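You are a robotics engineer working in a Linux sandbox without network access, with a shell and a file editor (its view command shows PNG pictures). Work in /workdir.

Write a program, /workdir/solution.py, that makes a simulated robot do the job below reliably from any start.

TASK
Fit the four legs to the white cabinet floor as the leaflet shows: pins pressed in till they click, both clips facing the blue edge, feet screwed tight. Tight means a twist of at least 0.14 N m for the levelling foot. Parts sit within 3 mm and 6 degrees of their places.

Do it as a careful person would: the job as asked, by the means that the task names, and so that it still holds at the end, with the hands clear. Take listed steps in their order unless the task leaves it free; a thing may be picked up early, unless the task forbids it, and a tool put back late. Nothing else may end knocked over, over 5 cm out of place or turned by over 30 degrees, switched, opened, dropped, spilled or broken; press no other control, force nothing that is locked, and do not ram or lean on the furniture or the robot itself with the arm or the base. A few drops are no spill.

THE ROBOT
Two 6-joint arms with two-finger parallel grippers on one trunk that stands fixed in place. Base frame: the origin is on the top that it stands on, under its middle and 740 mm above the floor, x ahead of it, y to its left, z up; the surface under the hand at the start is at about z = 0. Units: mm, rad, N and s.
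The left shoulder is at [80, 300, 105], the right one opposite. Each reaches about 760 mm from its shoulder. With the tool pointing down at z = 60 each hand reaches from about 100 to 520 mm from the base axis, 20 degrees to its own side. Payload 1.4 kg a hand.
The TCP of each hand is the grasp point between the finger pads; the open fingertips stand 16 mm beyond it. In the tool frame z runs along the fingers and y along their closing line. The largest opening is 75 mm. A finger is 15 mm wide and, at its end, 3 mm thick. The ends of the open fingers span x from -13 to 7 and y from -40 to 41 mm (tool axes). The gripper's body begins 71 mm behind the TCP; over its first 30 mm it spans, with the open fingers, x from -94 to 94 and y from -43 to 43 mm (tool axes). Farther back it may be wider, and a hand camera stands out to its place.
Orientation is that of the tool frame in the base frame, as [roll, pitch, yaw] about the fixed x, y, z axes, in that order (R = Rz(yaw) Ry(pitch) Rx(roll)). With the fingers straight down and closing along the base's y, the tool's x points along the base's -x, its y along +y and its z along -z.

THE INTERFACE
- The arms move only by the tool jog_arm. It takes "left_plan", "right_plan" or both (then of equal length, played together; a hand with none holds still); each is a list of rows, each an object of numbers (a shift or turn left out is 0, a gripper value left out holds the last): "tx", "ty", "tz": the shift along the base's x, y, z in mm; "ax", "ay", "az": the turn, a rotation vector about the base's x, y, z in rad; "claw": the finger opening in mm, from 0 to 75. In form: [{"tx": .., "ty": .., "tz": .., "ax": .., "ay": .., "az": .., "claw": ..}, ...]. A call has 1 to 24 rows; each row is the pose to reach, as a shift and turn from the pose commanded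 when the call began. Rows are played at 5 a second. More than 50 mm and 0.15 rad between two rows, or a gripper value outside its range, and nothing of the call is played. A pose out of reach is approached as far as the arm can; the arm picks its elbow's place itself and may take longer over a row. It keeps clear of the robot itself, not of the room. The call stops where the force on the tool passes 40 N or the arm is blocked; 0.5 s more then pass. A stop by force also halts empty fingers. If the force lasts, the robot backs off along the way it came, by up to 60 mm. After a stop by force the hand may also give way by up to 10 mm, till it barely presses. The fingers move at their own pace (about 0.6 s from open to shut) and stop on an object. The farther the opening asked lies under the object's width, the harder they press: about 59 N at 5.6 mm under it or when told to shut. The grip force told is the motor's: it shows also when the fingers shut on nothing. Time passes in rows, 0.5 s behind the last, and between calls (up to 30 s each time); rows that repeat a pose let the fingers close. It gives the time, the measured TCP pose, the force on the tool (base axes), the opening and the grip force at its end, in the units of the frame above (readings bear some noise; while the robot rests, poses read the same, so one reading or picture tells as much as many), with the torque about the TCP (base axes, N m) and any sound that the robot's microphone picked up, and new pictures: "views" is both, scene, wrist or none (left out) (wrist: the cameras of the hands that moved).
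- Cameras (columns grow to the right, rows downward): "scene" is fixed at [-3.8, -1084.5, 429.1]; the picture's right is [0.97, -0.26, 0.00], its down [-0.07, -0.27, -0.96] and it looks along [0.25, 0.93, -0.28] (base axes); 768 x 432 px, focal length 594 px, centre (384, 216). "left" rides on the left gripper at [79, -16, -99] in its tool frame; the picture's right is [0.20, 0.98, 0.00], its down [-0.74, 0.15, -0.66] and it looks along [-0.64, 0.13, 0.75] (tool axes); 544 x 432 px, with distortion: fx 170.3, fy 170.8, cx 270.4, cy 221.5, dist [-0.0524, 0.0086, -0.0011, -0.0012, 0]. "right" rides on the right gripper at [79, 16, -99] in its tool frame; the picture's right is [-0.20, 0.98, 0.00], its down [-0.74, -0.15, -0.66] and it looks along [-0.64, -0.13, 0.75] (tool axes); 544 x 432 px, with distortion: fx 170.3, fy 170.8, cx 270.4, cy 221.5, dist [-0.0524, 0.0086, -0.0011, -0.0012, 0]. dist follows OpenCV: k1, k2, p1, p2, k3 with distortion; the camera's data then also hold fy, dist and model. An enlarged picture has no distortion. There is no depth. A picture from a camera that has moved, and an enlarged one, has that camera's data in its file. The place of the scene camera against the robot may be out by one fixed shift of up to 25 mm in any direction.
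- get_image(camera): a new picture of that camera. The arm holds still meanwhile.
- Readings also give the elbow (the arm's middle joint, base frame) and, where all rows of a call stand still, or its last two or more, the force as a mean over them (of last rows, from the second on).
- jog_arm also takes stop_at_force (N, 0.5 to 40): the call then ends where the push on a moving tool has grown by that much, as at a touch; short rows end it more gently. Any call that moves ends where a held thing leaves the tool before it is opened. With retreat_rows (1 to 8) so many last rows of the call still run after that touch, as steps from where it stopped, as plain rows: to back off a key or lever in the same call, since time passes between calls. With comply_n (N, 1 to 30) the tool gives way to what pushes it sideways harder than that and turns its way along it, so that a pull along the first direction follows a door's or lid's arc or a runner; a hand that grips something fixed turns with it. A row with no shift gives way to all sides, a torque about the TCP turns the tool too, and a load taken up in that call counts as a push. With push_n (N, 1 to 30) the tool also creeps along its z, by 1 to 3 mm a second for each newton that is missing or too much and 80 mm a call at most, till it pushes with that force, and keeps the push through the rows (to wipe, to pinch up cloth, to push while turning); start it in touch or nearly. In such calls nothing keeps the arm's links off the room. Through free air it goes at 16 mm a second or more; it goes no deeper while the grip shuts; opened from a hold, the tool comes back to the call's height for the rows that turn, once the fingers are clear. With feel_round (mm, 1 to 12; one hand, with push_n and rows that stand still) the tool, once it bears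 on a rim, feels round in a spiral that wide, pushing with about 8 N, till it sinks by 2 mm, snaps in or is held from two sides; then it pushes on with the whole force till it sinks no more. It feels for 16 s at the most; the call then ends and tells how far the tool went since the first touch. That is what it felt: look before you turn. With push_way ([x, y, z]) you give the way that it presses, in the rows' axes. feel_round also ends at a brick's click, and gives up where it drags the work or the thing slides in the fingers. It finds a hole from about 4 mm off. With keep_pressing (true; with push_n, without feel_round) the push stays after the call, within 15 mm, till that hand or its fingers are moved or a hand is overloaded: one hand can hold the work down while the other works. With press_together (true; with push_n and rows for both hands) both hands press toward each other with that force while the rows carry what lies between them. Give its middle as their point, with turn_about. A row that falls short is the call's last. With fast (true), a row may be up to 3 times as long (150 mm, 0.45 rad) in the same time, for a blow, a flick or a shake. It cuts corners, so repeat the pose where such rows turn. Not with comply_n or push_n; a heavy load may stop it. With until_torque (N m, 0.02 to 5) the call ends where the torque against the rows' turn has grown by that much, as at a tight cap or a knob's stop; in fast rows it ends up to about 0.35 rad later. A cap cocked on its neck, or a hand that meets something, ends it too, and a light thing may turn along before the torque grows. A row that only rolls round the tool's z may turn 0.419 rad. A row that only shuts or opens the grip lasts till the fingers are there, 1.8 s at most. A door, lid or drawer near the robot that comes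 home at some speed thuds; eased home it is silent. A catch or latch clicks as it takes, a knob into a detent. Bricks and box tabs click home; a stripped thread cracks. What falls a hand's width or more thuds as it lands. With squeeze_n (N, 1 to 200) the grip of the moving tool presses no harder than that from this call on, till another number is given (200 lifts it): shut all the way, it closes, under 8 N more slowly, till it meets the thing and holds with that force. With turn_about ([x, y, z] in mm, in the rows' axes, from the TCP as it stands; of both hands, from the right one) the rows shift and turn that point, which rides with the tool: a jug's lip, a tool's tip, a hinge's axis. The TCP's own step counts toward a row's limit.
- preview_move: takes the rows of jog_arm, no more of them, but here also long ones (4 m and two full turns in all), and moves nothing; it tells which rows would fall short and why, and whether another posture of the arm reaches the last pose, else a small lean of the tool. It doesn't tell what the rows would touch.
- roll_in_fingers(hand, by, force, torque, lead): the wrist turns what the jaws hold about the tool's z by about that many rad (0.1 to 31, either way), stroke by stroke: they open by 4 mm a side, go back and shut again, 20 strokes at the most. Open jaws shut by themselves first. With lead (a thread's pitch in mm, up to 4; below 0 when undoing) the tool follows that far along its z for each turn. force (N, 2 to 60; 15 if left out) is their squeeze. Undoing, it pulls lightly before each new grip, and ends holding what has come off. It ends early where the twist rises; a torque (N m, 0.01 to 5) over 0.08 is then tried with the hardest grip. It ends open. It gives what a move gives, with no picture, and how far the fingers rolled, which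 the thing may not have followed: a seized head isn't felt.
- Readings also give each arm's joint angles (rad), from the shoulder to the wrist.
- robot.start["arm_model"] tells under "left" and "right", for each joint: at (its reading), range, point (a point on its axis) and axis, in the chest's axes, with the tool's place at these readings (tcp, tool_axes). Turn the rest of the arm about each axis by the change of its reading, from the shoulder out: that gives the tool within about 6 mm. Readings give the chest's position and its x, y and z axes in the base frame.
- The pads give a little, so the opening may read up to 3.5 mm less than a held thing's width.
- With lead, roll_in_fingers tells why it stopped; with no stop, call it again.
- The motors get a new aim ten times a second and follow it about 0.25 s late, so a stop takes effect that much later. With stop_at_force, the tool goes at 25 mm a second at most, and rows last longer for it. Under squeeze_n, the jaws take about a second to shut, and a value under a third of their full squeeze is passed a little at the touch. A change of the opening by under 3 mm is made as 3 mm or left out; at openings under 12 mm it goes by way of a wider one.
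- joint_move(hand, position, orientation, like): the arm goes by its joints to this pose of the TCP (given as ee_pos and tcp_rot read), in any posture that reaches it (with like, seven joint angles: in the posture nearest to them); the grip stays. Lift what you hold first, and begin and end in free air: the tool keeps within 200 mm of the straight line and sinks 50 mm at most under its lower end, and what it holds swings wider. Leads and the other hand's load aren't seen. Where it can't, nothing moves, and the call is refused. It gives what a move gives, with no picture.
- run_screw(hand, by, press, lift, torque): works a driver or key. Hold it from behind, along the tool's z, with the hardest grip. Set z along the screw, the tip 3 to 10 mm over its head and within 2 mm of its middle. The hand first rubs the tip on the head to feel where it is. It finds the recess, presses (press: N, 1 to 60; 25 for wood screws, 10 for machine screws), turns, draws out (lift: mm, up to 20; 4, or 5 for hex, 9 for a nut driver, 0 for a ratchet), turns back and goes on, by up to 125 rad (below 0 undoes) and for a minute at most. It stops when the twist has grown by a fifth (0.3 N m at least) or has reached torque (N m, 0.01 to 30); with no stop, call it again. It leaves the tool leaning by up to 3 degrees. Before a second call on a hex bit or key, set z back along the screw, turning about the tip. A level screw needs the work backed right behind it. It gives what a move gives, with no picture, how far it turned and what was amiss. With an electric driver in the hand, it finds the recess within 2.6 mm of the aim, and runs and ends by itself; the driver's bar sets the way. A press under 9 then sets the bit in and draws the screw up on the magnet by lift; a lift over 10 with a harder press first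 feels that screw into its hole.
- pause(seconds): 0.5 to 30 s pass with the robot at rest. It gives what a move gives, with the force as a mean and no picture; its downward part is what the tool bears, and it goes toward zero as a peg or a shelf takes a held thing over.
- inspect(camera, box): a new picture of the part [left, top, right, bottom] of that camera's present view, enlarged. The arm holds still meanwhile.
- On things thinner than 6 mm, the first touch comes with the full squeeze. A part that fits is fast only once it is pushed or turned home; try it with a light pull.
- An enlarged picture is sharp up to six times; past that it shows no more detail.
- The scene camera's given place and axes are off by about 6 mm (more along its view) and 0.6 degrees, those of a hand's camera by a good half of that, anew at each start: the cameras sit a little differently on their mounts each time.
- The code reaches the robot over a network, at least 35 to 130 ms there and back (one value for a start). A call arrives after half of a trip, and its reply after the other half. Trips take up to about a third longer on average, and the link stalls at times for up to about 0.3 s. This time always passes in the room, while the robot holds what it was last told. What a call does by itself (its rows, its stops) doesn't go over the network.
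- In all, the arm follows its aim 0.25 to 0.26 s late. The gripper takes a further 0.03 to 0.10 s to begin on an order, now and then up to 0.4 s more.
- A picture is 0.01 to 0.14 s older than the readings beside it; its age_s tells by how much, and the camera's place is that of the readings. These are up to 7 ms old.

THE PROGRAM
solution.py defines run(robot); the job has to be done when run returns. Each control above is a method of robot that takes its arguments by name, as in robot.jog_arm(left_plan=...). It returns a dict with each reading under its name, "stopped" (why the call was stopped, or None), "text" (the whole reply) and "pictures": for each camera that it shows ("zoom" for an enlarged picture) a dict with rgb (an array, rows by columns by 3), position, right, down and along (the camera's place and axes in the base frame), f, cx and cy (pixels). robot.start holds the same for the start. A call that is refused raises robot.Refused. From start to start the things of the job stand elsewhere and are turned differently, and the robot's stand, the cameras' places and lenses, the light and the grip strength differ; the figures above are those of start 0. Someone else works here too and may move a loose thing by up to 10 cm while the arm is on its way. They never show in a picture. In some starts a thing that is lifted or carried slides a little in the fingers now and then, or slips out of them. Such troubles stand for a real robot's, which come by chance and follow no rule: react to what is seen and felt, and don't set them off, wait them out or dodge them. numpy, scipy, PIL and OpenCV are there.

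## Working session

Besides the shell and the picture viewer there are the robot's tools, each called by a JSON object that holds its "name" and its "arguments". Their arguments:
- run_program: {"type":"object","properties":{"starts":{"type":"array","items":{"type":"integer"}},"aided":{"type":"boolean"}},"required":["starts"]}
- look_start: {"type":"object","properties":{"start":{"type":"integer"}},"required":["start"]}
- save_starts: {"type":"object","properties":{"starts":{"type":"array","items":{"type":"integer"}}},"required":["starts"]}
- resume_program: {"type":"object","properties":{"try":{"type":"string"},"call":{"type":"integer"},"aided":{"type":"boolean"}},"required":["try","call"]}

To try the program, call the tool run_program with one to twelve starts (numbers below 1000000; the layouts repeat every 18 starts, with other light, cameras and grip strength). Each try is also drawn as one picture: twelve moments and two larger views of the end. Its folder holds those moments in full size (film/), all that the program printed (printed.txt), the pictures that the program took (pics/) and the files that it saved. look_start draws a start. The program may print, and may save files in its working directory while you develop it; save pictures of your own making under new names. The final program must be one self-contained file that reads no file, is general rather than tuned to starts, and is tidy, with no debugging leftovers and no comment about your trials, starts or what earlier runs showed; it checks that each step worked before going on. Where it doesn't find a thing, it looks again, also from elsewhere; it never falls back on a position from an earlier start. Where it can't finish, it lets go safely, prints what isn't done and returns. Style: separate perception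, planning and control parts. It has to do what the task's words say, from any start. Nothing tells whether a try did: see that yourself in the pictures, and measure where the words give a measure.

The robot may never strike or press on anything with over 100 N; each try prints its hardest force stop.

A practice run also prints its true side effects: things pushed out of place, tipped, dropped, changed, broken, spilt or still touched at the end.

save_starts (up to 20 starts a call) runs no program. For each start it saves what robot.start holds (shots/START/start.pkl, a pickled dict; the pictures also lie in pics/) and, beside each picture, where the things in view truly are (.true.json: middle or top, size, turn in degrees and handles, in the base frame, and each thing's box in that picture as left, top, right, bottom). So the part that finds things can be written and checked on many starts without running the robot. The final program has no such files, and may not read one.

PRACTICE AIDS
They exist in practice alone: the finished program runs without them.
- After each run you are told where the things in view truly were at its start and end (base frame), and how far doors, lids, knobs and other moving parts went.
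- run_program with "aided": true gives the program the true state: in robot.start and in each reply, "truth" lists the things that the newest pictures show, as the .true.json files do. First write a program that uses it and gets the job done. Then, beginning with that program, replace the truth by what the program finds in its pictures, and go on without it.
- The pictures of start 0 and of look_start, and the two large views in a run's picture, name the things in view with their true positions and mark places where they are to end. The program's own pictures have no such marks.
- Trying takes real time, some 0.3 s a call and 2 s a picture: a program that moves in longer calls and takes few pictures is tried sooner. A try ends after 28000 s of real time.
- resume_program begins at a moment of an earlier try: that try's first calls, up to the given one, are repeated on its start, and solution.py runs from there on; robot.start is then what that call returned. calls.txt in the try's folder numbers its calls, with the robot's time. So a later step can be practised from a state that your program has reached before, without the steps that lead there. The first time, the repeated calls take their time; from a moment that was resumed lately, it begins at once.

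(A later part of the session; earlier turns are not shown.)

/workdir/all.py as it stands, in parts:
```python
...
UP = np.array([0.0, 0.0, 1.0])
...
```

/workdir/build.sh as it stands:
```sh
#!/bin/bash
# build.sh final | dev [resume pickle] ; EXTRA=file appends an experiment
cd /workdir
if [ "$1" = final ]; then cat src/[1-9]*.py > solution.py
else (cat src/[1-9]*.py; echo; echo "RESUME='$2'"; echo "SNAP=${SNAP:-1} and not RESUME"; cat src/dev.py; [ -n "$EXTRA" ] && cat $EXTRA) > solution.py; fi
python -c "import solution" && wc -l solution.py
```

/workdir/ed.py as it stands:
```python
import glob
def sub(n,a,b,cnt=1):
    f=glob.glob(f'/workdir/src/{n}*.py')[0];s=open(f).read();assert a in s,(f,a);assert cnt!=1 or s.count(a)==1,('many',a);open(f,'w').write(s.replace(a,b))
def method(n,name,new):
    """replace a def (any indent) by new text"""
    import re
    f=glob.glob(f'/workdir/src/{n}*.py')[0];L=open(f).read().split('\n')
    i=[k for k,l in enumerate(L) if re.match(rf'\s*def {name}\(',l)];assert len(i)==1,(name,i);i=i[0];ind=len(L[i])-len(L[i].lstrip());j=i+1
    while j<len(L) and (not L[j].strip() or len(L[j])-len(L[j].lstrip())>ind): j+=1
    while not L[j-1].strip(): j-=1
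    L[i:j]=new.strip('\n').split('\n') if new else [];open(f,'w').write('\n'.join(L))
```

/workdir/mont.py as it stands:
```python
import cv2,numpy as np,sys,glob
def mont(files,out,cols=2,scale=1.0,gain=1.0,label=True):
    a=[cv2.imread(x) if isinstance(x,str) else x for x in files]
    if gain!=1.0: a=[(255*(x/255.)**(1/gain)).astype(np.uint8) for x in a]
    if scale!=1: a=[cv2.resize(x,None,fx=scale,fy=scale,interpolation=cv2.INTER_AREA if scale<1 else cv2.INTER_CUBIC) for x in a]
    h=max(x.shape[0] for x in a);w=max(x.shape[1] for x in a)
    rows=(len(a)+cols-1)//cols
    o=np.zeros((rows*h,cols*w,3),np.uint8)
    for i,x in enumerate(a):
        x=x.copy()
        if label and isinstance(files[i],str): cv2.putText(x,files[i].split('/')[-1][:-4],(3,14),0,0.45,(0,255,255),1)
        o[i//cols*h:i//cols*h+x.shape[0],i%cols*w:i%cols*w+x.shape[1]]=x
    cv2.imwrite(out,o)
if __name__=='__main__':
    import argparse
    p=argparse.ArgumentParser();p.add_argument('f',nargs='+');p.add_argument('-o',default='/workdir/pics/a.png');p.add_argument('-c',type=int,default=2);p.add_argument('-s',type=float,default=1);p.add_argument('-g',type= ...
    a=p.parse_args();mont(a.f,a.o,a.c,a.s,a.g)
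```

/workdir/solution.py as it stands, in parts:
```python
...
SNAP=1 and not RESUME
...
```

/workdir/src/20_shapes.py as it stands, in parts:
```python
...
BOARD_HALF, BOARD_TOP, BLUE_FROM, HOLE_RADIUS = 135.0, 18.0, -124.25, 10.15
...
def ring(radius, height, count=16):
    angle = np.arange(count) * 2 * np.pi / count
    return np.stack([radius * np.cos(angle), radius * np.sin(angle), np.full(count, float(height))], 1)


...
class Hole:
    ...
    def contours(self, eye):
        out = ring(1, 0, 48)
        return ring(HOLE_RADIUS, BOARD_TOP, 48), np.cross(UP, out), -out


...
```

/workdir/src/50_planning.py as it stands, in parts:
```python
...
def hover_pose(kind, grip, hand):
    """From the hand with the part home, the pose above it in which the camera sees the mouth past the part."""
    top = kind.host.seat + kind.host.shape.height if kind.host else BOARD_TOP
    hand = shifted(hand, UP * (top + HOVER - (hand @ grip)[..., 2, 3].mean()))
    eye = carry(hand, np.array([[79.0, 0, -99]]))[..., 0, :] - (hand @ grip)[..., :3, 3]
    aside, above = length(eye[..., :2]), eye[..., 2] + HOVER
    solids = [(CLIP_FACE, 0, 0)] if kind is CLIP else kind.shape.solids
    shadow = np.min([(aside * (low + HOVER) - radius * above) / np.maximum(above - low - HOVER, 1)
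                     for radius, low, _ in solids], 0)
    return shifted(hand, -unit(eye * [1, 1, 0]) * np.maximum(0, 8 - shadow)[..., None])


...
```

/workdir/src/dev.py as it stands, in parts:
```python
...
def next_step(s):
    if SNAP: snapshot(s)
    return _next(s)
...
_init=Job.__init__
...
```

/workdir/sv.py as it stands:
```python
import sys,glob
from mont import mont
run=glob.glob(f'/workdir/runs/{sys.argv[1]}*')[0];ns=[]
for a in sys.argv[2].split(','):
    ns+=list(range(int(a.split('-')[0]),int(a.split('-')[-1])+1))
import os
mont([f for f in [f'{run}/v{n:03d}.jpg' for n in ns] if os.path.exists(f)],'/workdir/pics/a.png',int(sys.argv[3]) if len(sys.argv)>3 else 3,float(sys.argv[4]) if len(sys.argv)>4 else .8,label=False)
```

```bash
cd /workdir && cut -c1-200 runs/022_start10/out.txt | grep -E 'proposals|sup|SETB' | head -60;  cut -c1-200 runs/022_start10/out.txt | sed -n '/^ fit/,$p' | head -20; python sv.py 022 44-49
```

```text
  proposals tube 0.90@368,632 0.84@352,540 0.70@412,556 0.68@392,660 0.65@296,172 0.64@428,640 0.61@296,104 0.60@352,604 0.9s
   v010 tube sup 0.70 n 253 at [369.1 633.5   0.3] d [1.1 1.5 0.3 0.  0.2 0. ] 0.2s tube:[385, 632] z[0, 80] t0 y-101
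   v011 tube sup 0.65 n 256 at [353.2 542.5   0.5] d [1.2 2.5 0.5 0.1 0.1 0. ] 0.2s tube:[370, 541] z[0, 80] t0 y-92
   v013 tube sup 0.68 n 216 at [413.8 556.1   0. ] d [3.8 0.1 0.  0.  0.3 0. ] 0.2s tube:[429, 556] z[0, 80] t0 y-71
   v016 tube sup 0.16 n 63 at [300.8 159.4   3. ] d [-1.2 -2.6  3.  -0.  -0.2 -0. ] 0.2s tube:[370, 541] z[0, 80] t0 y-92
   v018 tube sup 0.78 n 285 at [429.1 641.   -0.2] d [ 1.1  3.  -0.2 -0.   0.3 -0. ] 0.2s tube:[445, 639] z[0, 80] t0 y-89
  proposals socket 0.82@84,460 0.80@188,564 0.78@264,556 0.75@100,604 0.56@96,312 0.50@252,496 0.50@388,164 0.49@-76,404 1.5s
   v020 socket sup 0.66 n 447 at [ 84.2 459.3  -0.3] d [ 2.2  1.3 -0.3  0.3  0.1  0. ] 0.3s socket:[100, 457] z[0, 35] t0 y-73
   v022 socket sup 0.71 n 472 at [190.2 566.8  -0. ] d [ 0.2  2.8 -0.   0.1  0.2 -0. ] 0.2s socket:[205, 565] z[0, 35] t0 y-105
   v024 socket sup 0.70 n 464 at [267.7 558.    0.2] d [-0.3 -0.   0.2  0.1  0.2 -0. ] 0.2s socket:[283, 557] z[0, 35] t0 y-81
   v025 socket sup 0.67 n 428 at [102.2 610.1   0.3] d [0.2 4.1 0.3 0.1 0.1 0. ] 0.2s socket:[118, 608] z[0, 35] t0 y-86
  proposals foot 0.61@400,160 0.61@332,68 0.60@328,160 0.58@488,116 0.51@80,296 0.44@88,344 0.42@360,300 0.41@232,144 1.4s
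   v027 foot sup 0.82 n 164 at [403.7 157.8   1.1] d [-0.3 -0.2  1.1 -0.5  0.2 -0. ] 0.2s foot:[342, 160] z[0, 39] t0 y-101
   v029 foot sup 0.82 n 165 at [333.9  65.2   1.9] d [-0.1 -0.8  1.9 -0.6  0.3 -0. ] 0.2s foot:[351, 65] z[0, 39] t0 y-102
   v031 foot sup 0.80 n 161 at [326.5 161.2   1.4] d [ 0.5 -0.8  1.4 -0.3  0.2 -0. ] 0.2s foot:[342, 160] z[0, 39] t0 y-101
   v033 foot sup 0.79 n 174 at [489.8 112.9   1.2] d [ 1.8 -1.1  1.2 -0.2 -0.3 -0. ] 0.2s foot:[351, 65] z[0, 39] t0 y-102
  proposals pin 0.90@180,184 0.90@184,140 0.87@172,92 0.86@176,40 0.63@172,60 0.49@180,20 0.45@176,112 0.45@164,148 1.0s
   v035 pin sup 0.60 n 100 at [177.2 184.9   6.2] d [ 3.2 -3.1  1.2 -0.1  0.5 -0. ] 0.2s pin:[195, 184] z[5, 49] t0 y-90
   v036 pin sup 0.68 n 111 at [177.1 139.4   6.7] d [-2.9 -2.6  1.7  0.3  0.5  0. ] 0.2s pin:[195, 138] z[5, 49] t0 y-90
   v038 pin sup 0.60 n 99 at [177.8  92.6   6.8] d [ 3.8 -3.4  1.8  0.1  0.3  0. ] 0.2s pin:[195, 92] z[5, 49] t0 y-90
   v040 pin sup 0.51 n 84 at [177.8  45.5   6.2] d [ 3.8 -4.5  1.2 -0.8  0.5  0. ] 0.2s pin:[195, 92] z[5, 49] t0 y-90
  proposals clip 0.78@248,48 0.78@252,144 0.72@80,228 0.69@468,556 0.68@84,352 0.68@84,268 0.67@464,648 0.66@84,308 1.9s
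   v041 clip sup 0.61 n 188 at [247.8  51.3   0.9] d [-0.2 -2.7  0.9 -0.6  0.4 -3.5] 0.8s clip:[259, 52] z[0, 14] t0 y-93
   v042 clip sup 0.65 n 196 at [253.4 142.9  -0.4] d [ 1.4 -1.1 -0.4 -0.5  0.2  2.2] 0.7s clip:[264, 143] z[0, 14] t0 y-88
  v044 socket sup 0.66 n 436 at [101.  610.7   1.1] d [-1.2  0.5  0.8  0.2  0.3 -0. ] 0.2s socket:[118, 608] z[0, 35] t0 y-86
    v045 socket sup 0.71 n 387 at [403.2 285.5  29.8] d [-1.  -0.2 -0.5  0.1 -0.2 -0. ] 0.3s socket:[420, 285] z[30, 66] t0 y-172
    v046 hole sup 0.66 n 25 at [375.3 287.6   0.7] d [-1.  -0.3  0.7  0.1 -0.   0. ] 0.1s 
    SETBACK the place for the socket was not seen
    v047 socket sup 0.71 n 389 at [403.1 285.1  31.4] d [-0. -0.  0. -0.  0. -0.] 0.2s socket:[419, 284] z[32, 67] t0 y-172
    v048 hole sup 0.62 n 24 at [375.4 288.1   0.9] d [-0.9  0.3  0.9  0.1 -0.1  0. ] 0.1s 
    SETBACK the place for the socket was not seen
    v049 socket sup 0.71 n 386 at [401.9 285.   29.2] d [-0.  0. -0.  0.  0. -0.] 0.2s socket:[418, 285] z[29, 65] t1 y-172
    v050 hole sup 0.63 n 21 at [375.9 287.4   0.5] d [-0.4 -0.5  0.5  0.1 -0.  -0. ] 0.1s 
    SETBACK the place for the socket was not seen
    v051 socket sup 0.66 n 360 at [401.6 285.2  30.1] d [ 0.  -0.  -0.  -0.  -0.1  0. ] 0.2s socket:[418, 284] z[30, 65] t0 y-172
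    v052 hole sup 0.62 n 21 at [375.8 288.2   0.6] d [-0.4  0.4  0.6  0.1 -0.   0. ] 0.1s 
    SETBACK the place for the socket was not seen
    v053 socket sup 0.67 n 369 at [401.4 284.3  30.6] d [-0.  0.  0.  0. -0.  0.] 0.2s socket:[418, 284] z[31, 66] t0 y-172
    v054 hole sup 0.57 n 20 at [375.8 287.5   0.3] d [-0.4 -0.4  0.3  0.   0.   0. ] 0.1s 
    SETBACK the place for the socket was not seen
    v055 socket sup 0.71 n 389 at [402.6 285.8  32.5] d [ 0.  0. -0.  0. -0. -0.] 0.2s socket:[419, 284] z[33, 68] t0 y-172
    v056 hole sup 0.64 n 24 at [375.8 288.4   1. ] d [-0.4  0.5  1.   0.1 -0.1  0. ] 0.1s 
    SETBACK the place for the socket was not seen
    v057 socket sup 0.68 n 371 at [402.5 283.2  30.3] d [-0. -0. -0. -0.  0. -0.] 0.3s socket:[418, 283] z[30, 66] t0 y-172
    v058 hole sup 0.57 n 20 at [376.2 287.1   0.3] d [-0.  -0.8  0.3  0.   0.  -0. ] 0.1s 
    SETBACK the place for the socket was not seen
    v059 socket sup 0.69 n 378 at [401.9 285.6  30.6] d [-0. -0.  0. -0.  0.  0.] 0.2s socket:[418, 284] z[30, 66] t0 y-172
    v060 hole sup 0.54 n 20 at [375.8 288.3   0.2] d [-0.4  0.5  0.2 -0.   0.  -0. ] 0.1s 
    SETBACK the place for the socket was not seen
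    v061 socket sup 0.69 n 379 at [402.5 283.8  30.9] d [ 0. -0. -0. -0. -0.  0.] 0.2s socket:[418, 284] z[31, 66] t0 y-172
    v062 hole sup 0.55 n 20 at [376.  287.5   0.4] d [-0.3 -0.3  0.4  0.1 -0.   0. ] 0.1s 
    SETBACK the place for the socket was not seen
    v063 socket sup 0.71 n 384 at [399.7 286.2  32. ] d [-0.  -0.   0.1 -0.  -0.   0. ] 0.2s socket:[416, 284] z[32, 67] t0 y-172
    v064 hole sup 0.61 n 20 at [375.7 288.7   0.2] d [-0.5  0.9  0.2 -0.   0.  -0. ] 0.1s 
    SETBACK the place for the socket was not seen
    v065 socket sup 0.70 n 380 at [403.5 283.7  31.5] d [ 0. -0. -0. -0.  0. -0.] 0.2s socket:[419, 284] z[31, 67] t0 y-172
    v066 hole sup 0.61 n 24 at [375.9 287.4   0.8] d [-0.3 -0.5  0.8  0.1 -0.   0. ] 0.1s 
    SETBACK the place for the socket was not seen
    v067 socket sup 0.70 n 383 at [403.3 285.8  32.6] d [ 0. -0.  0. -0. -0. -0.] 0.2s socket:[419, 284] z[33, 68] t0 y-172
    v068 hole sup 0.66 n 26 at [375.9 288.6   0.9] d [-0.3  0.8  0.9 -0.  -0.1  0. ] 0.1s 
 fit 2 [c82 t102 r164]
  enter 2 [c82 t102 r164]
   ~30 [404.2 285.6  67.1]y-6 miss [ 2.3  0.4 -0.8  0.2 -0.2 -0.1] push 0.0 F [-1.3  1.  -0.5] Tz 0.02 gap 42.2 load z 30.3  
   line_up 2 [c84 t110 r175]
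    v045 socket sup 0.71 n 387 at [403.2 285.5  29.8] d [-1.  -0.2 -0.5  0.1 -0.2 -0. ] 0.3s socket:[420, 285] z[30, 66] t0 y-172
    v046 hole sup 0.66 n 25 at [375.3 287.6   0.7] d [-1.  -0.3  0.7  0.1 -0.   0. ] 0.1s 
    SETBACK the place for the socket was not seen
next_step  [c85 t110 r176]
 fit 2 [c85 t110 r176]
  enter 2 [c85 t110 r176]
   ~1 [404.4 285.5  68.6]y-6 miss [ 1.   0.3  0.3 -0.2  0.  -0.2] push 0.0 F [-1.2  0.6 -1.4] Tz -0.02 gap 42.2 load z 31.4  
   line_up 2 [c86 t112 r178]
    v047 socket sup 0.71 n 389 at [403.1 285.1  31.4] d [-0. -0.  0. -0.  0. -0.] 0.2s socket:[419, 284] z[32, 67] t0 y-172
    v048 hole sup 0.62 n 24 at [375.4 288.1   0.9] d [-0.9  0.3  0.9  0.1 -0.1  0. ] 0.1s 
    SETBACK the place for the socket was not seen
next_step  [c87 t112 r179]
 fit 2 [c87 t112 r179]
  enter 2 [c87 t112 r179]
   ~1 [403.4 285.2  66.4]y-6 miss [ 0.  -0.1 -1.8  0.2  0.3  0.2] push 0.0 F [ 0.3 -0.8  0.4] Tz 0.0 gap 42.2 load z 29.2  
   line_up 2 [c88 t114 r182]
```

View /workdir/pics/a.png

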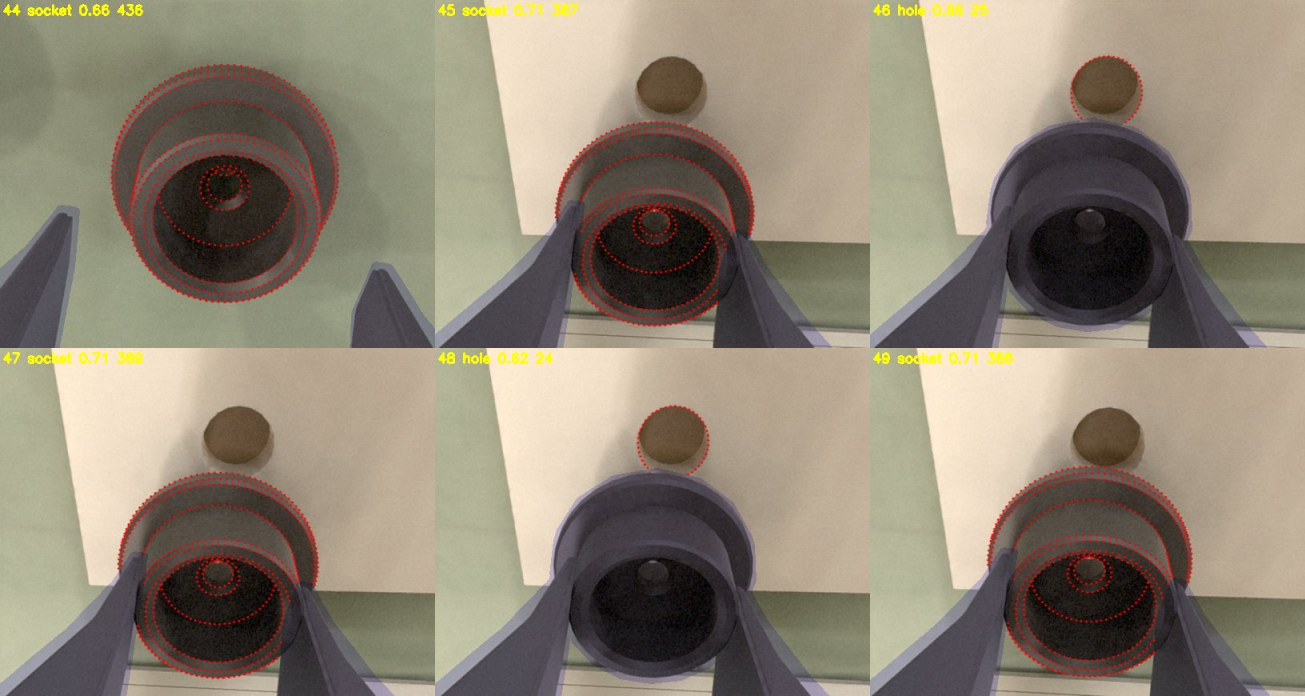

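```bash
cd /workdir && python - <<'E'
from ed import *
sub('20','''        out = ring(1, 0, 48)
        return ring(HOLE_RADIUS, BOARD_TOP, 48), np.cross(UP, out), -out''','''        out = ring(1, 0, 90)
        return out * HOLE_RADIUS + UP * BOARD_TOP, np.cross(UP, out), -out''')
sub('50','np.maximum(0, 8 - shadow)','np.maximum(0, 11 - shadow)')
sub('dev','SNAP: snapshot','SNAP and not s.arm.held: snapshot')
sub('dev',"if SNAP and","if SNAP and")
E
sed -i 's/ and not RESUME"/"/' build.sh; ls runs/022_start10/*.pkl | tr '\n' ' '; sed -n '83,87p' runs/022_start10/calls.txt; ./build.sh dev /workdir/runs/022_start10/job0085.pkl
```

```text
runs/022_start10/job0022.pkl runs/022_start10/job0085.pkl runs/022_start10/job0087.pkl runs/022_start10/job0089.pkl runs/022_start10/job0091.pkl runs/022_start10/job0093.pkl runs/022_start10/job0095.pkl runs/022_start10/job0097.pkl runs/022_start10/job0099.pkl runs/022_start10/job0101.pkl runs/022_start10/job0103.pkl runs/022_start10/job0105.pkl runs/022_start10/job0107.pkl runs/022_start10/job0109.pkl runs/022_start10/job0111.pkl runs/022_start10/moves.pkl runs/022_start10/views.pkl 83 107.0 s jog_arm
84 110.5 s jog_arm
85 110.5 s inspect
86 112.0 s jog_arm
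87 112.1 s inspect
1757 solution.py
```

{"name": "resume_program", "arguments": {"try": "022_start10", "call": 85, "aided": true}}

```text
start 10: the program ran to its end; ended at 111 s after 0 calls; force stops 0; side effects: leg socket1 is still touched; picture: runs/023_start10/film.png
truly, at the start (base frame, mm): cabinet floor middle [300.0, 365.0, 9.0], turned -86.0 degrees; leg socket middle [100.0, 457.0, 18.0], turned -73.0 degrees; leg tube middle [370.0, 541.0, 40.0], turned -92.0 degrees; toe kick clip middle [264.0, 143.0, 7.0], turned -88.0 degrees; leg socket middle [118.0, 608.0, 18.0], turned -86.0 degrees; leg tube middle [385.0, 632.0, 40.0], turned -101.0 degrees; toe kick clip middle [259.0, 52.0, 7.0], turned -93.0 degrees; leg socket middle [205.0, 565.0, 18.0], turned -105.0 degrees; leg tube middle [429.0, 556.0, 40.0], turned -71.0 degrees; leg socket middle [283.0, 557.0, 18.0], turned -81.0 degrees; leg tube middle [445.0, 639.0, 40.0], turned -89.0 degrees; locking pin middle [195.0, 184.0, 27.0], turned -90.0 degrees; levelling foot middle [342.0, 160.0, 19.0], turned -101.0 degrees; locking pin middle [195.0, 138.0, 27.0], turned -90.0 degrees; levelling foot middle [351.0, 65.0, 19.0], turned -102.0 degrees; locking pin middle [195.0, 92.0, 27.0], turned -90.0 degrees
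truly, at the end (base frame, mm): cabinet floor middle [300.0, 365.0, 9.0], turned -86.0 degrees; leg socket middle [100.0, 457.0, 18.0], turned -73.0 degrees; leg tube middle [370.0, 541.0, 40.0], turned -92.0 degrees; toe kick clip middle [264.0, 143.0, 7.0], turned -88.0 degrees; leg socket middle [420.0, 285.0, 48.0], turned -172.0 degrees; leg tube middle [385.0, 632.0, 40.0], turned -101.0 degrees; toe kick clip middle [259.0, 52.0, 7.0], turned -93.0 degrees; leg socket middle [205.0, 565.0, 18.0], turned -105.0 degrees; leg tube middle [429.0, 556.0, 40.0], turned -71.0 degrees; leg socket middle [283.0, 557.0, 18.0], turned -81.0 degrees; leg tube middle [445.0, 639.0, 40.0], turned -89.0 degrees; locking pin middle [195.0, 184.0, 27.0], turned -90.0 degrees; levelling foot middle [342.0, 160.0, 19.0], turned -101.0 degrees; locking pin middle [195.0, 138.0, 27.0], turned -90.0 degrees; levelling foot middle [351.0, 65.0, 19.0], turned -102.0 degrees; locking pin middle [195.0, 92.0, 27.0], turned -90.0 degrees
run
    try: _run(Spy(robot))
         ~~~~^^^^^^^^^^^^
  File "solution.py", line 1623, in run
    job = Job(robot)
  File "solution.py", line 1746, in init
    _init(s,robot);s.__dict__.update(restore(RESUME,robot).__dict__);s.survey=lambda:None;D.calls=int(RESUME[-8:-4])
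    ~~~~~^^^^^^^^^
  File "solution.py", line 1266, in __init__
    self.arms = Arm(robot, "left"), Arm(robot, "right")
                ~~~^^^^^^^^^^^^^^^
  File "solution.py", line 1150, in __init__
    self.wide_picture = robot.start["pictures"][side]
                        ~~~~~~~~~~~~~~~~~~~~~~~^^^^^^
KeyError: 'left'
```

```bash
cd /workdir && python - <<'E'
from ed import *
sub('dev',"_init(s,robot);s.__dict__","s.__dict__")
E
./build.sh dev /workdir/runs/022_start10/job0085.pkl
```

```text
1757 solution.py
```

{"name": "resume_program", "arguments": {"try": "022_start10", "call": 85, "aided": true}}

```text
start 10: the program ran to its end; ended at 133 s after 20 calls; force stops 0; side effects: none; picture: runs/024_start10/film.png
truly, at the start (base frame, mm): cabinet floor middle [300.0, 365.0, 9.0], turned -86.0 degrees; leg socket middle [100.0, 457.0, 18.0], turned -73.0 degrees; leg tube middle [370.0, 541.0, 40.0], turned -92.0 degrees; toe kick clip middle [264.0, 143.0, 7.0], turned -88.0 degrees; leg socket middle [118.0, 608.0, 18.0], turned -86.0 degrees; leg tube middle [385.0, 632.0, 40.0], turned -101.0 degrees; toe kick clip middle [259.0, 52.0, 7.0], turned -93.0 degrees; leg socket middle [205.0, 565.0, 18.0], turned -105.0 degrees; leg tube middle [429.0, 556.0, 40.0], turned -71.0 degrees; leg socket middle [283.0, 557.0, 18.0], turned -81.0 degrees; leg tube middle [445.0, 639.0, 40.0], turned -89.0 degrees; locking pin middle [195.0, 184.0, 27.0], turned -90.0 degrees; levelling foot middle [342.0, 160.0, 19.0], turned -101.0 degrees; locking pin middle [195.0, 138.0, 27.0], turned -90.0 degrees; levelling foot middle [351.0, 65.0, 19.0], turned -102.0 degrees; locking pin middle [195.0, 92.0, 27.0], turned -90.0 degrees
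truly, at the end (base frame, mm): cabinet floor middle [300.0, 365.0, 9.0], turned -86.0 degrees; leg socket middle [100.0, 457.0, 18.0], turned -73.0 degrees; leg tube middle [370.0, 541.0, 40.0], turned -92.0 degrees; toe kick clip middle [264.0, 143.0, 7.0], turned -88.0 degrees; leg socket middle [392.0, 286.0, 25.0], turned -172.0 degrees; leg tube middle [385.0, 632.0, 40.0], turned -101.0 degrees; toe kick clip middle [259.0, 52.0, 7.0], turned -93.0 degrees; leg socket middle [205.0, 565.0, 18.0], turned -105.0 degrees; leg tube middle [429.0, 556.0, 40.0], turned -71.0 degrees; leg socket middle [283.0, 557.0, 18.0], turned -81.0 degrees; leg tube middle [445.0, 639.0, 40.0], turned -89.0 degrees; locking pin middle [195.0, 184.0, 27.0], turned -90.0 degrees; levelling foot middle [342.0, 160.0, 19.0], turned -101.0 degrees; locking pin middle [195.0, 138.0, 27.0], turned -90.0 degrees; levelling foot middle [351.0, 65.0, 19.0], turned -102.0 degrees; locking pin middle [195.0, 92.0, 27.0], turned -90.0 degrees
  File "solution.py", line 1625, in run
    job.work()
    ~~~~~~~~^^
  File "solution.py", line 1612, in work
    if not self.next_step():
           ~~~~~~~~~~~~~~^^
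  File "solution.py", line 1656, in g
    r=f(self,*a,**k)
  File "solution.py", line 1739, in next_step
    if SNAP and not s.arm.held: snapshot(s)
                                ~~~~~~~~^^^
  File "solution.py", line 1726, in snapshot
    with open(f'job{D.calls:04d}.pkl','wb') as f: P(f).dump(job)
                                                  ~~~~~~~~~^^^^^
AttributeError: Can't get local object 'init.<locals>.<lambda>'
```

```bash
cd /workdir && cut -c1-190 runs/024_start10/out.txt | head -40; python - <<'E'
from ed import *
sub('dev',"s.survey=lambda:None;","Job.survey=lambda s:None;")
E
./build.sh dev /workdir/runs/022_start10/job0085.pkl
```

```text
next_step  [c85 t0 r0]
 fit 2 [c85 t0 r0]
  enter 2 [c85 t0 r0]
   ~1 [407.6 285.1  68.3]y-6 miss [ 1.2  0.2 -0.  -0.3 -0.   0.2] push 0.0 F [-1.5  0.8 -1. ] Tz 0.0 gap 42.2 load z 31.0  
   line_up 2 [c86 t112 r2]
    v000 socket sup 0.70 n 382 at [406.4 284.6  31.1] d [-0.  0.  0.  0.  0. -0.] 0.2s socket:[423, 284] z[31, 66] t0 y-172
    v001 hole sup 0.70 n 63 at [375.  287.9   2. ] d [-1.2  0.   2.   0.1 -0.1  0. ] 0.1s 
    -> [375.  287.8   2. ]y4
   ~4 [374.5 288.5  67.7]y-6 miss [-1.4  0.4 -0.6  0.1  0.6 -0. ] push 0.0 F [ 0.6 -0.7  0.3] Tz 0.03 gap 42.2 load z 30.5  
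   ~1 [374.6 287.   58.5]y-6 miss [-1.2 -1.1 -1.7 -0.2  0.2 -0.1] push 0.0 F [0.9 0.1 0.6] Tz 0.02 gap 42.2 load z 21.3  
   ~1 [377.4 288.3  62.6]y-6 miss [ 1.6  0.1  2.3  0.1 -0.4 -0.3] push 0.0 F [ 5.3 -0.2  0.6] Tz -0.01 gap 42.2 load z 25.4  
   ~1 [375.1 288.   58.9]y-6 miss [-0.7 -0.2 -1.4  0.   0.1  0.1] push 0.0 F [ 0.1 -0.5  0.7] Tz -0.04 gap 42.2 load z 21.7  
   ~1 [376.  287.9  61.1]y-6 miss [ 0.2 -0.3  0.8 -0.2  0.  -0.1] push 0.0 F [ 0.  -1.1 -1. ] Tz -0.02 gap 42.2 load z 23.9  
   ~5 [375.5 287.8  54.5]y-6 miss [-0.4 -0.4  7.2 -0.  -0.2 -0.1] push 0 F [ 1.9 -0.4  5. ] Tz -0.03 gap 42.2 load z 17.2  
   ~2 [375.9 289.2  70. ]y-6 miss [ 0.1  1.1 -0.3  0.1  0.1  0.1] push 0.0 F [-0.4 -0.6 -0.6] Tz 0.04 gap 42.2 load z 32.8  
   ~4 [407.2 284.2  68.8]y-6 miss [ 0.8 -0.7  0.5 -0.  -0.2 -0.1] push 0.0 F [-1.8  1.2 -1.6] Tz -0.02 gap 42.2 load z 31.5  
   line_up 2 [c95 t122 r19]
    v002 socket sup 0.71 n 388 at [406.  283.9  31.5] d [-0. -0.  0. -0.  0. -0.] 0.2s socket:[423, 284] z[32, 67] t0 y-172
    v003 hole sup 0.67 n 60 at [375.  287.    1.5] d [-1.2 -0.8  1.5  0.2 -0.   0. ] 0.1s 
    -> [375.  287.    1.5]y4
   ~4 [374.  287.2  68.3]y-6 miss [-1.8 -0.1 -0.6  0.3  0.3 -0. ] push 0.0 F [-2.4  0.  -2.3] Tz -0.03 gap 42.2 load z 31.0  
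   ~1 [376.2 287.7  59.4]y-6 miss [ 0.4  0.5 -0.4 -0.  -0.1  0.2] push 0.0 F [ 2.6 -1.2  0.9] Tz 0.02 gap 42.2 load z 22.1  
   ~5 [376.7 286.4  47.4]y-6 miss [ 0.9 -0.9  0.6  0.  -0.1 -0.2] push 0 F [-1.1  1.7 -0.4] Tz -0.02 gap 42.2 load z 10.1  
   -> [375.  287.    1.5]y4
  slide_home [375.  287.    1.5]y4 7 [c99 t127 r28]
   ~1 [376.5 287.1  45.8]y-6 miss [ 0.7 -0.2  0.  -0.  -0.2  0.1] push 0.0 F [ 0.8  0.5 -0.5] Tz 0.02 gap 42.2 load z 8.5  
   ~2 [376.7 287.9  42.9]y-6 miss [ 1.   0.6 -2.8  0.  -0.3  0.1] push 8 F [1.1 0.3 8.1] Tz 0.0 gap 42.2 load z 5.7  
  let_go 15 35.00 [c101 t129 r32]
   ~2 [375.9 288.2  44.3]y-6 miss [-0.5  0.4  1.3 -0.1  0.  -0. ] push 0.0 F [-0.5  0.3 -0.5] Tz 0.0 gap 42.2 load z 7.0  
   fingers 57 -> 57.1 0.1N  
   ~5 [375.2 287.5  79.1]y-6 miss [ 0.3 -0.7  0.9  0.1 -0.2 -0.1] push 0.0 F [-0.6  0.   0.7] Tz -0.01 gap 57.1   
  seen_on_leg socket 2 [375.  287.    1.5]y4 7 [c104 t133 r36]
   v004 socket sup 0.69 n 458 at [375.3 287.    7. ] d [ 0.3  0.1 -1.5 -0.1  0.1  0. ] 0.3s socket:[392, 286] z[7, 42] t0 y-172
   -> [0.3 0.1 5.5]y0
 -> True
next_step  [c105 t133 r37]
Traceback (most recent call last):
  File "solution.py", line 1753, in run
    try: _run(Spy(robot))
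         ~~~~^^^^^^^^^^^^
1757 solution.py
```

{"name": "resume_program", "arguments": {"try": "022_start10", "call": 85, "aided": true}}

```text
start 10: the program ran to its end; ended at 1318 s after 716 calls; force stops 0; side effects: none; picture: runs/025_start10/film.png
truly, at the start (base frame, mm): cabinet floor middle [300.0, 365.0, 9.0], turned -86.0 degrees; leg socket middle [100.0, 457.0, 18.0], turned -73.0 degrees; leg tube middle [370.0, 541.0, 40.0], turned -92.0 degrees; toe kick clip middle [264.0, 143.0, 7.0], turned -88.0 degrees; leg socket middle [118.0, 608.0, 18.0], turned -86.0 degrees; leg tube middle [385.0, 632.0, 40.0], turned -101.0 degrees; toe kick clip middle [259.0, 52.0, 7.0], turned -93.0 degrees; leg socket middle [205.0, 565.0, 18.0], turned -105.0 degrees; leg tube middle [429.0, 556.0, 40.0], turned -71.0 degrees; leg socket middle [283.0, 557.0, 18.0], turned -81.0 degrees; leg tube middle [445.0, 639.0, 40.0], turned -89.0 degrees; locking pin middle [195.0, 184.0, 27.0], turned -90.0 degrees; levelling foot middle [342.0, 160.0, 19.0], turned -101.0 degrees; locking pin middle [195.0, 138.0, 27.0], turned -90.0 degrees; levelling foot middle [351.0, 65.0, 19.0], turned -102.0 degrees; locking pin middle [195.0, 92.0, 27.0], turned -90.0 degrees
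truly, at the end (base frame, mm): cabinet floor middle [300.0, 365.0, 9.0], turned -86.0 degrees; leg socket middle [379.0, 456.0, 25.0], turned -138.0 degrees; leg tube middle [391.0, 286.0, 63.0], turned -141.0 degrees; toe kick clip middle [204.0, 443.0, 49.0], turned -91.0 degrees; leg socket middle [392.0, 287.0, 25.0], turned -172.0 degrees; leg tube middle [222.0, 274.0, 63.0], turned 47.0 degrees; toe kick clip middle [217.0, 274.0, 49.0], turned -86.0 degrees; leg socket middle [222.0, 274.0, 25.0], turned -174.0 degrees; leg tube middle [379.0, 455.0, 63.0], turned 42.0 degrees; leg socket middle [210.0, 443.0, 25.0], turned -126.0 degrees; leg tube middle [210.0, 443.0, 63.0], turned -101.0 degrees; levelling foot middle [391.0, 286.0, 98.0], turned 28.0 degrees; levelling foot middle [222.0, 274.0, 98.0], turned -132.0 degrees; levelling foot middle [379.0, 455.0, 98.0], turned 160.0 degrees; levelling foot middle [210.0, 443.0, 98.0], turned 54.0 degrees; knurled nut middle [210.0, -135.0, 12.0], turned -90.0 degrees
```

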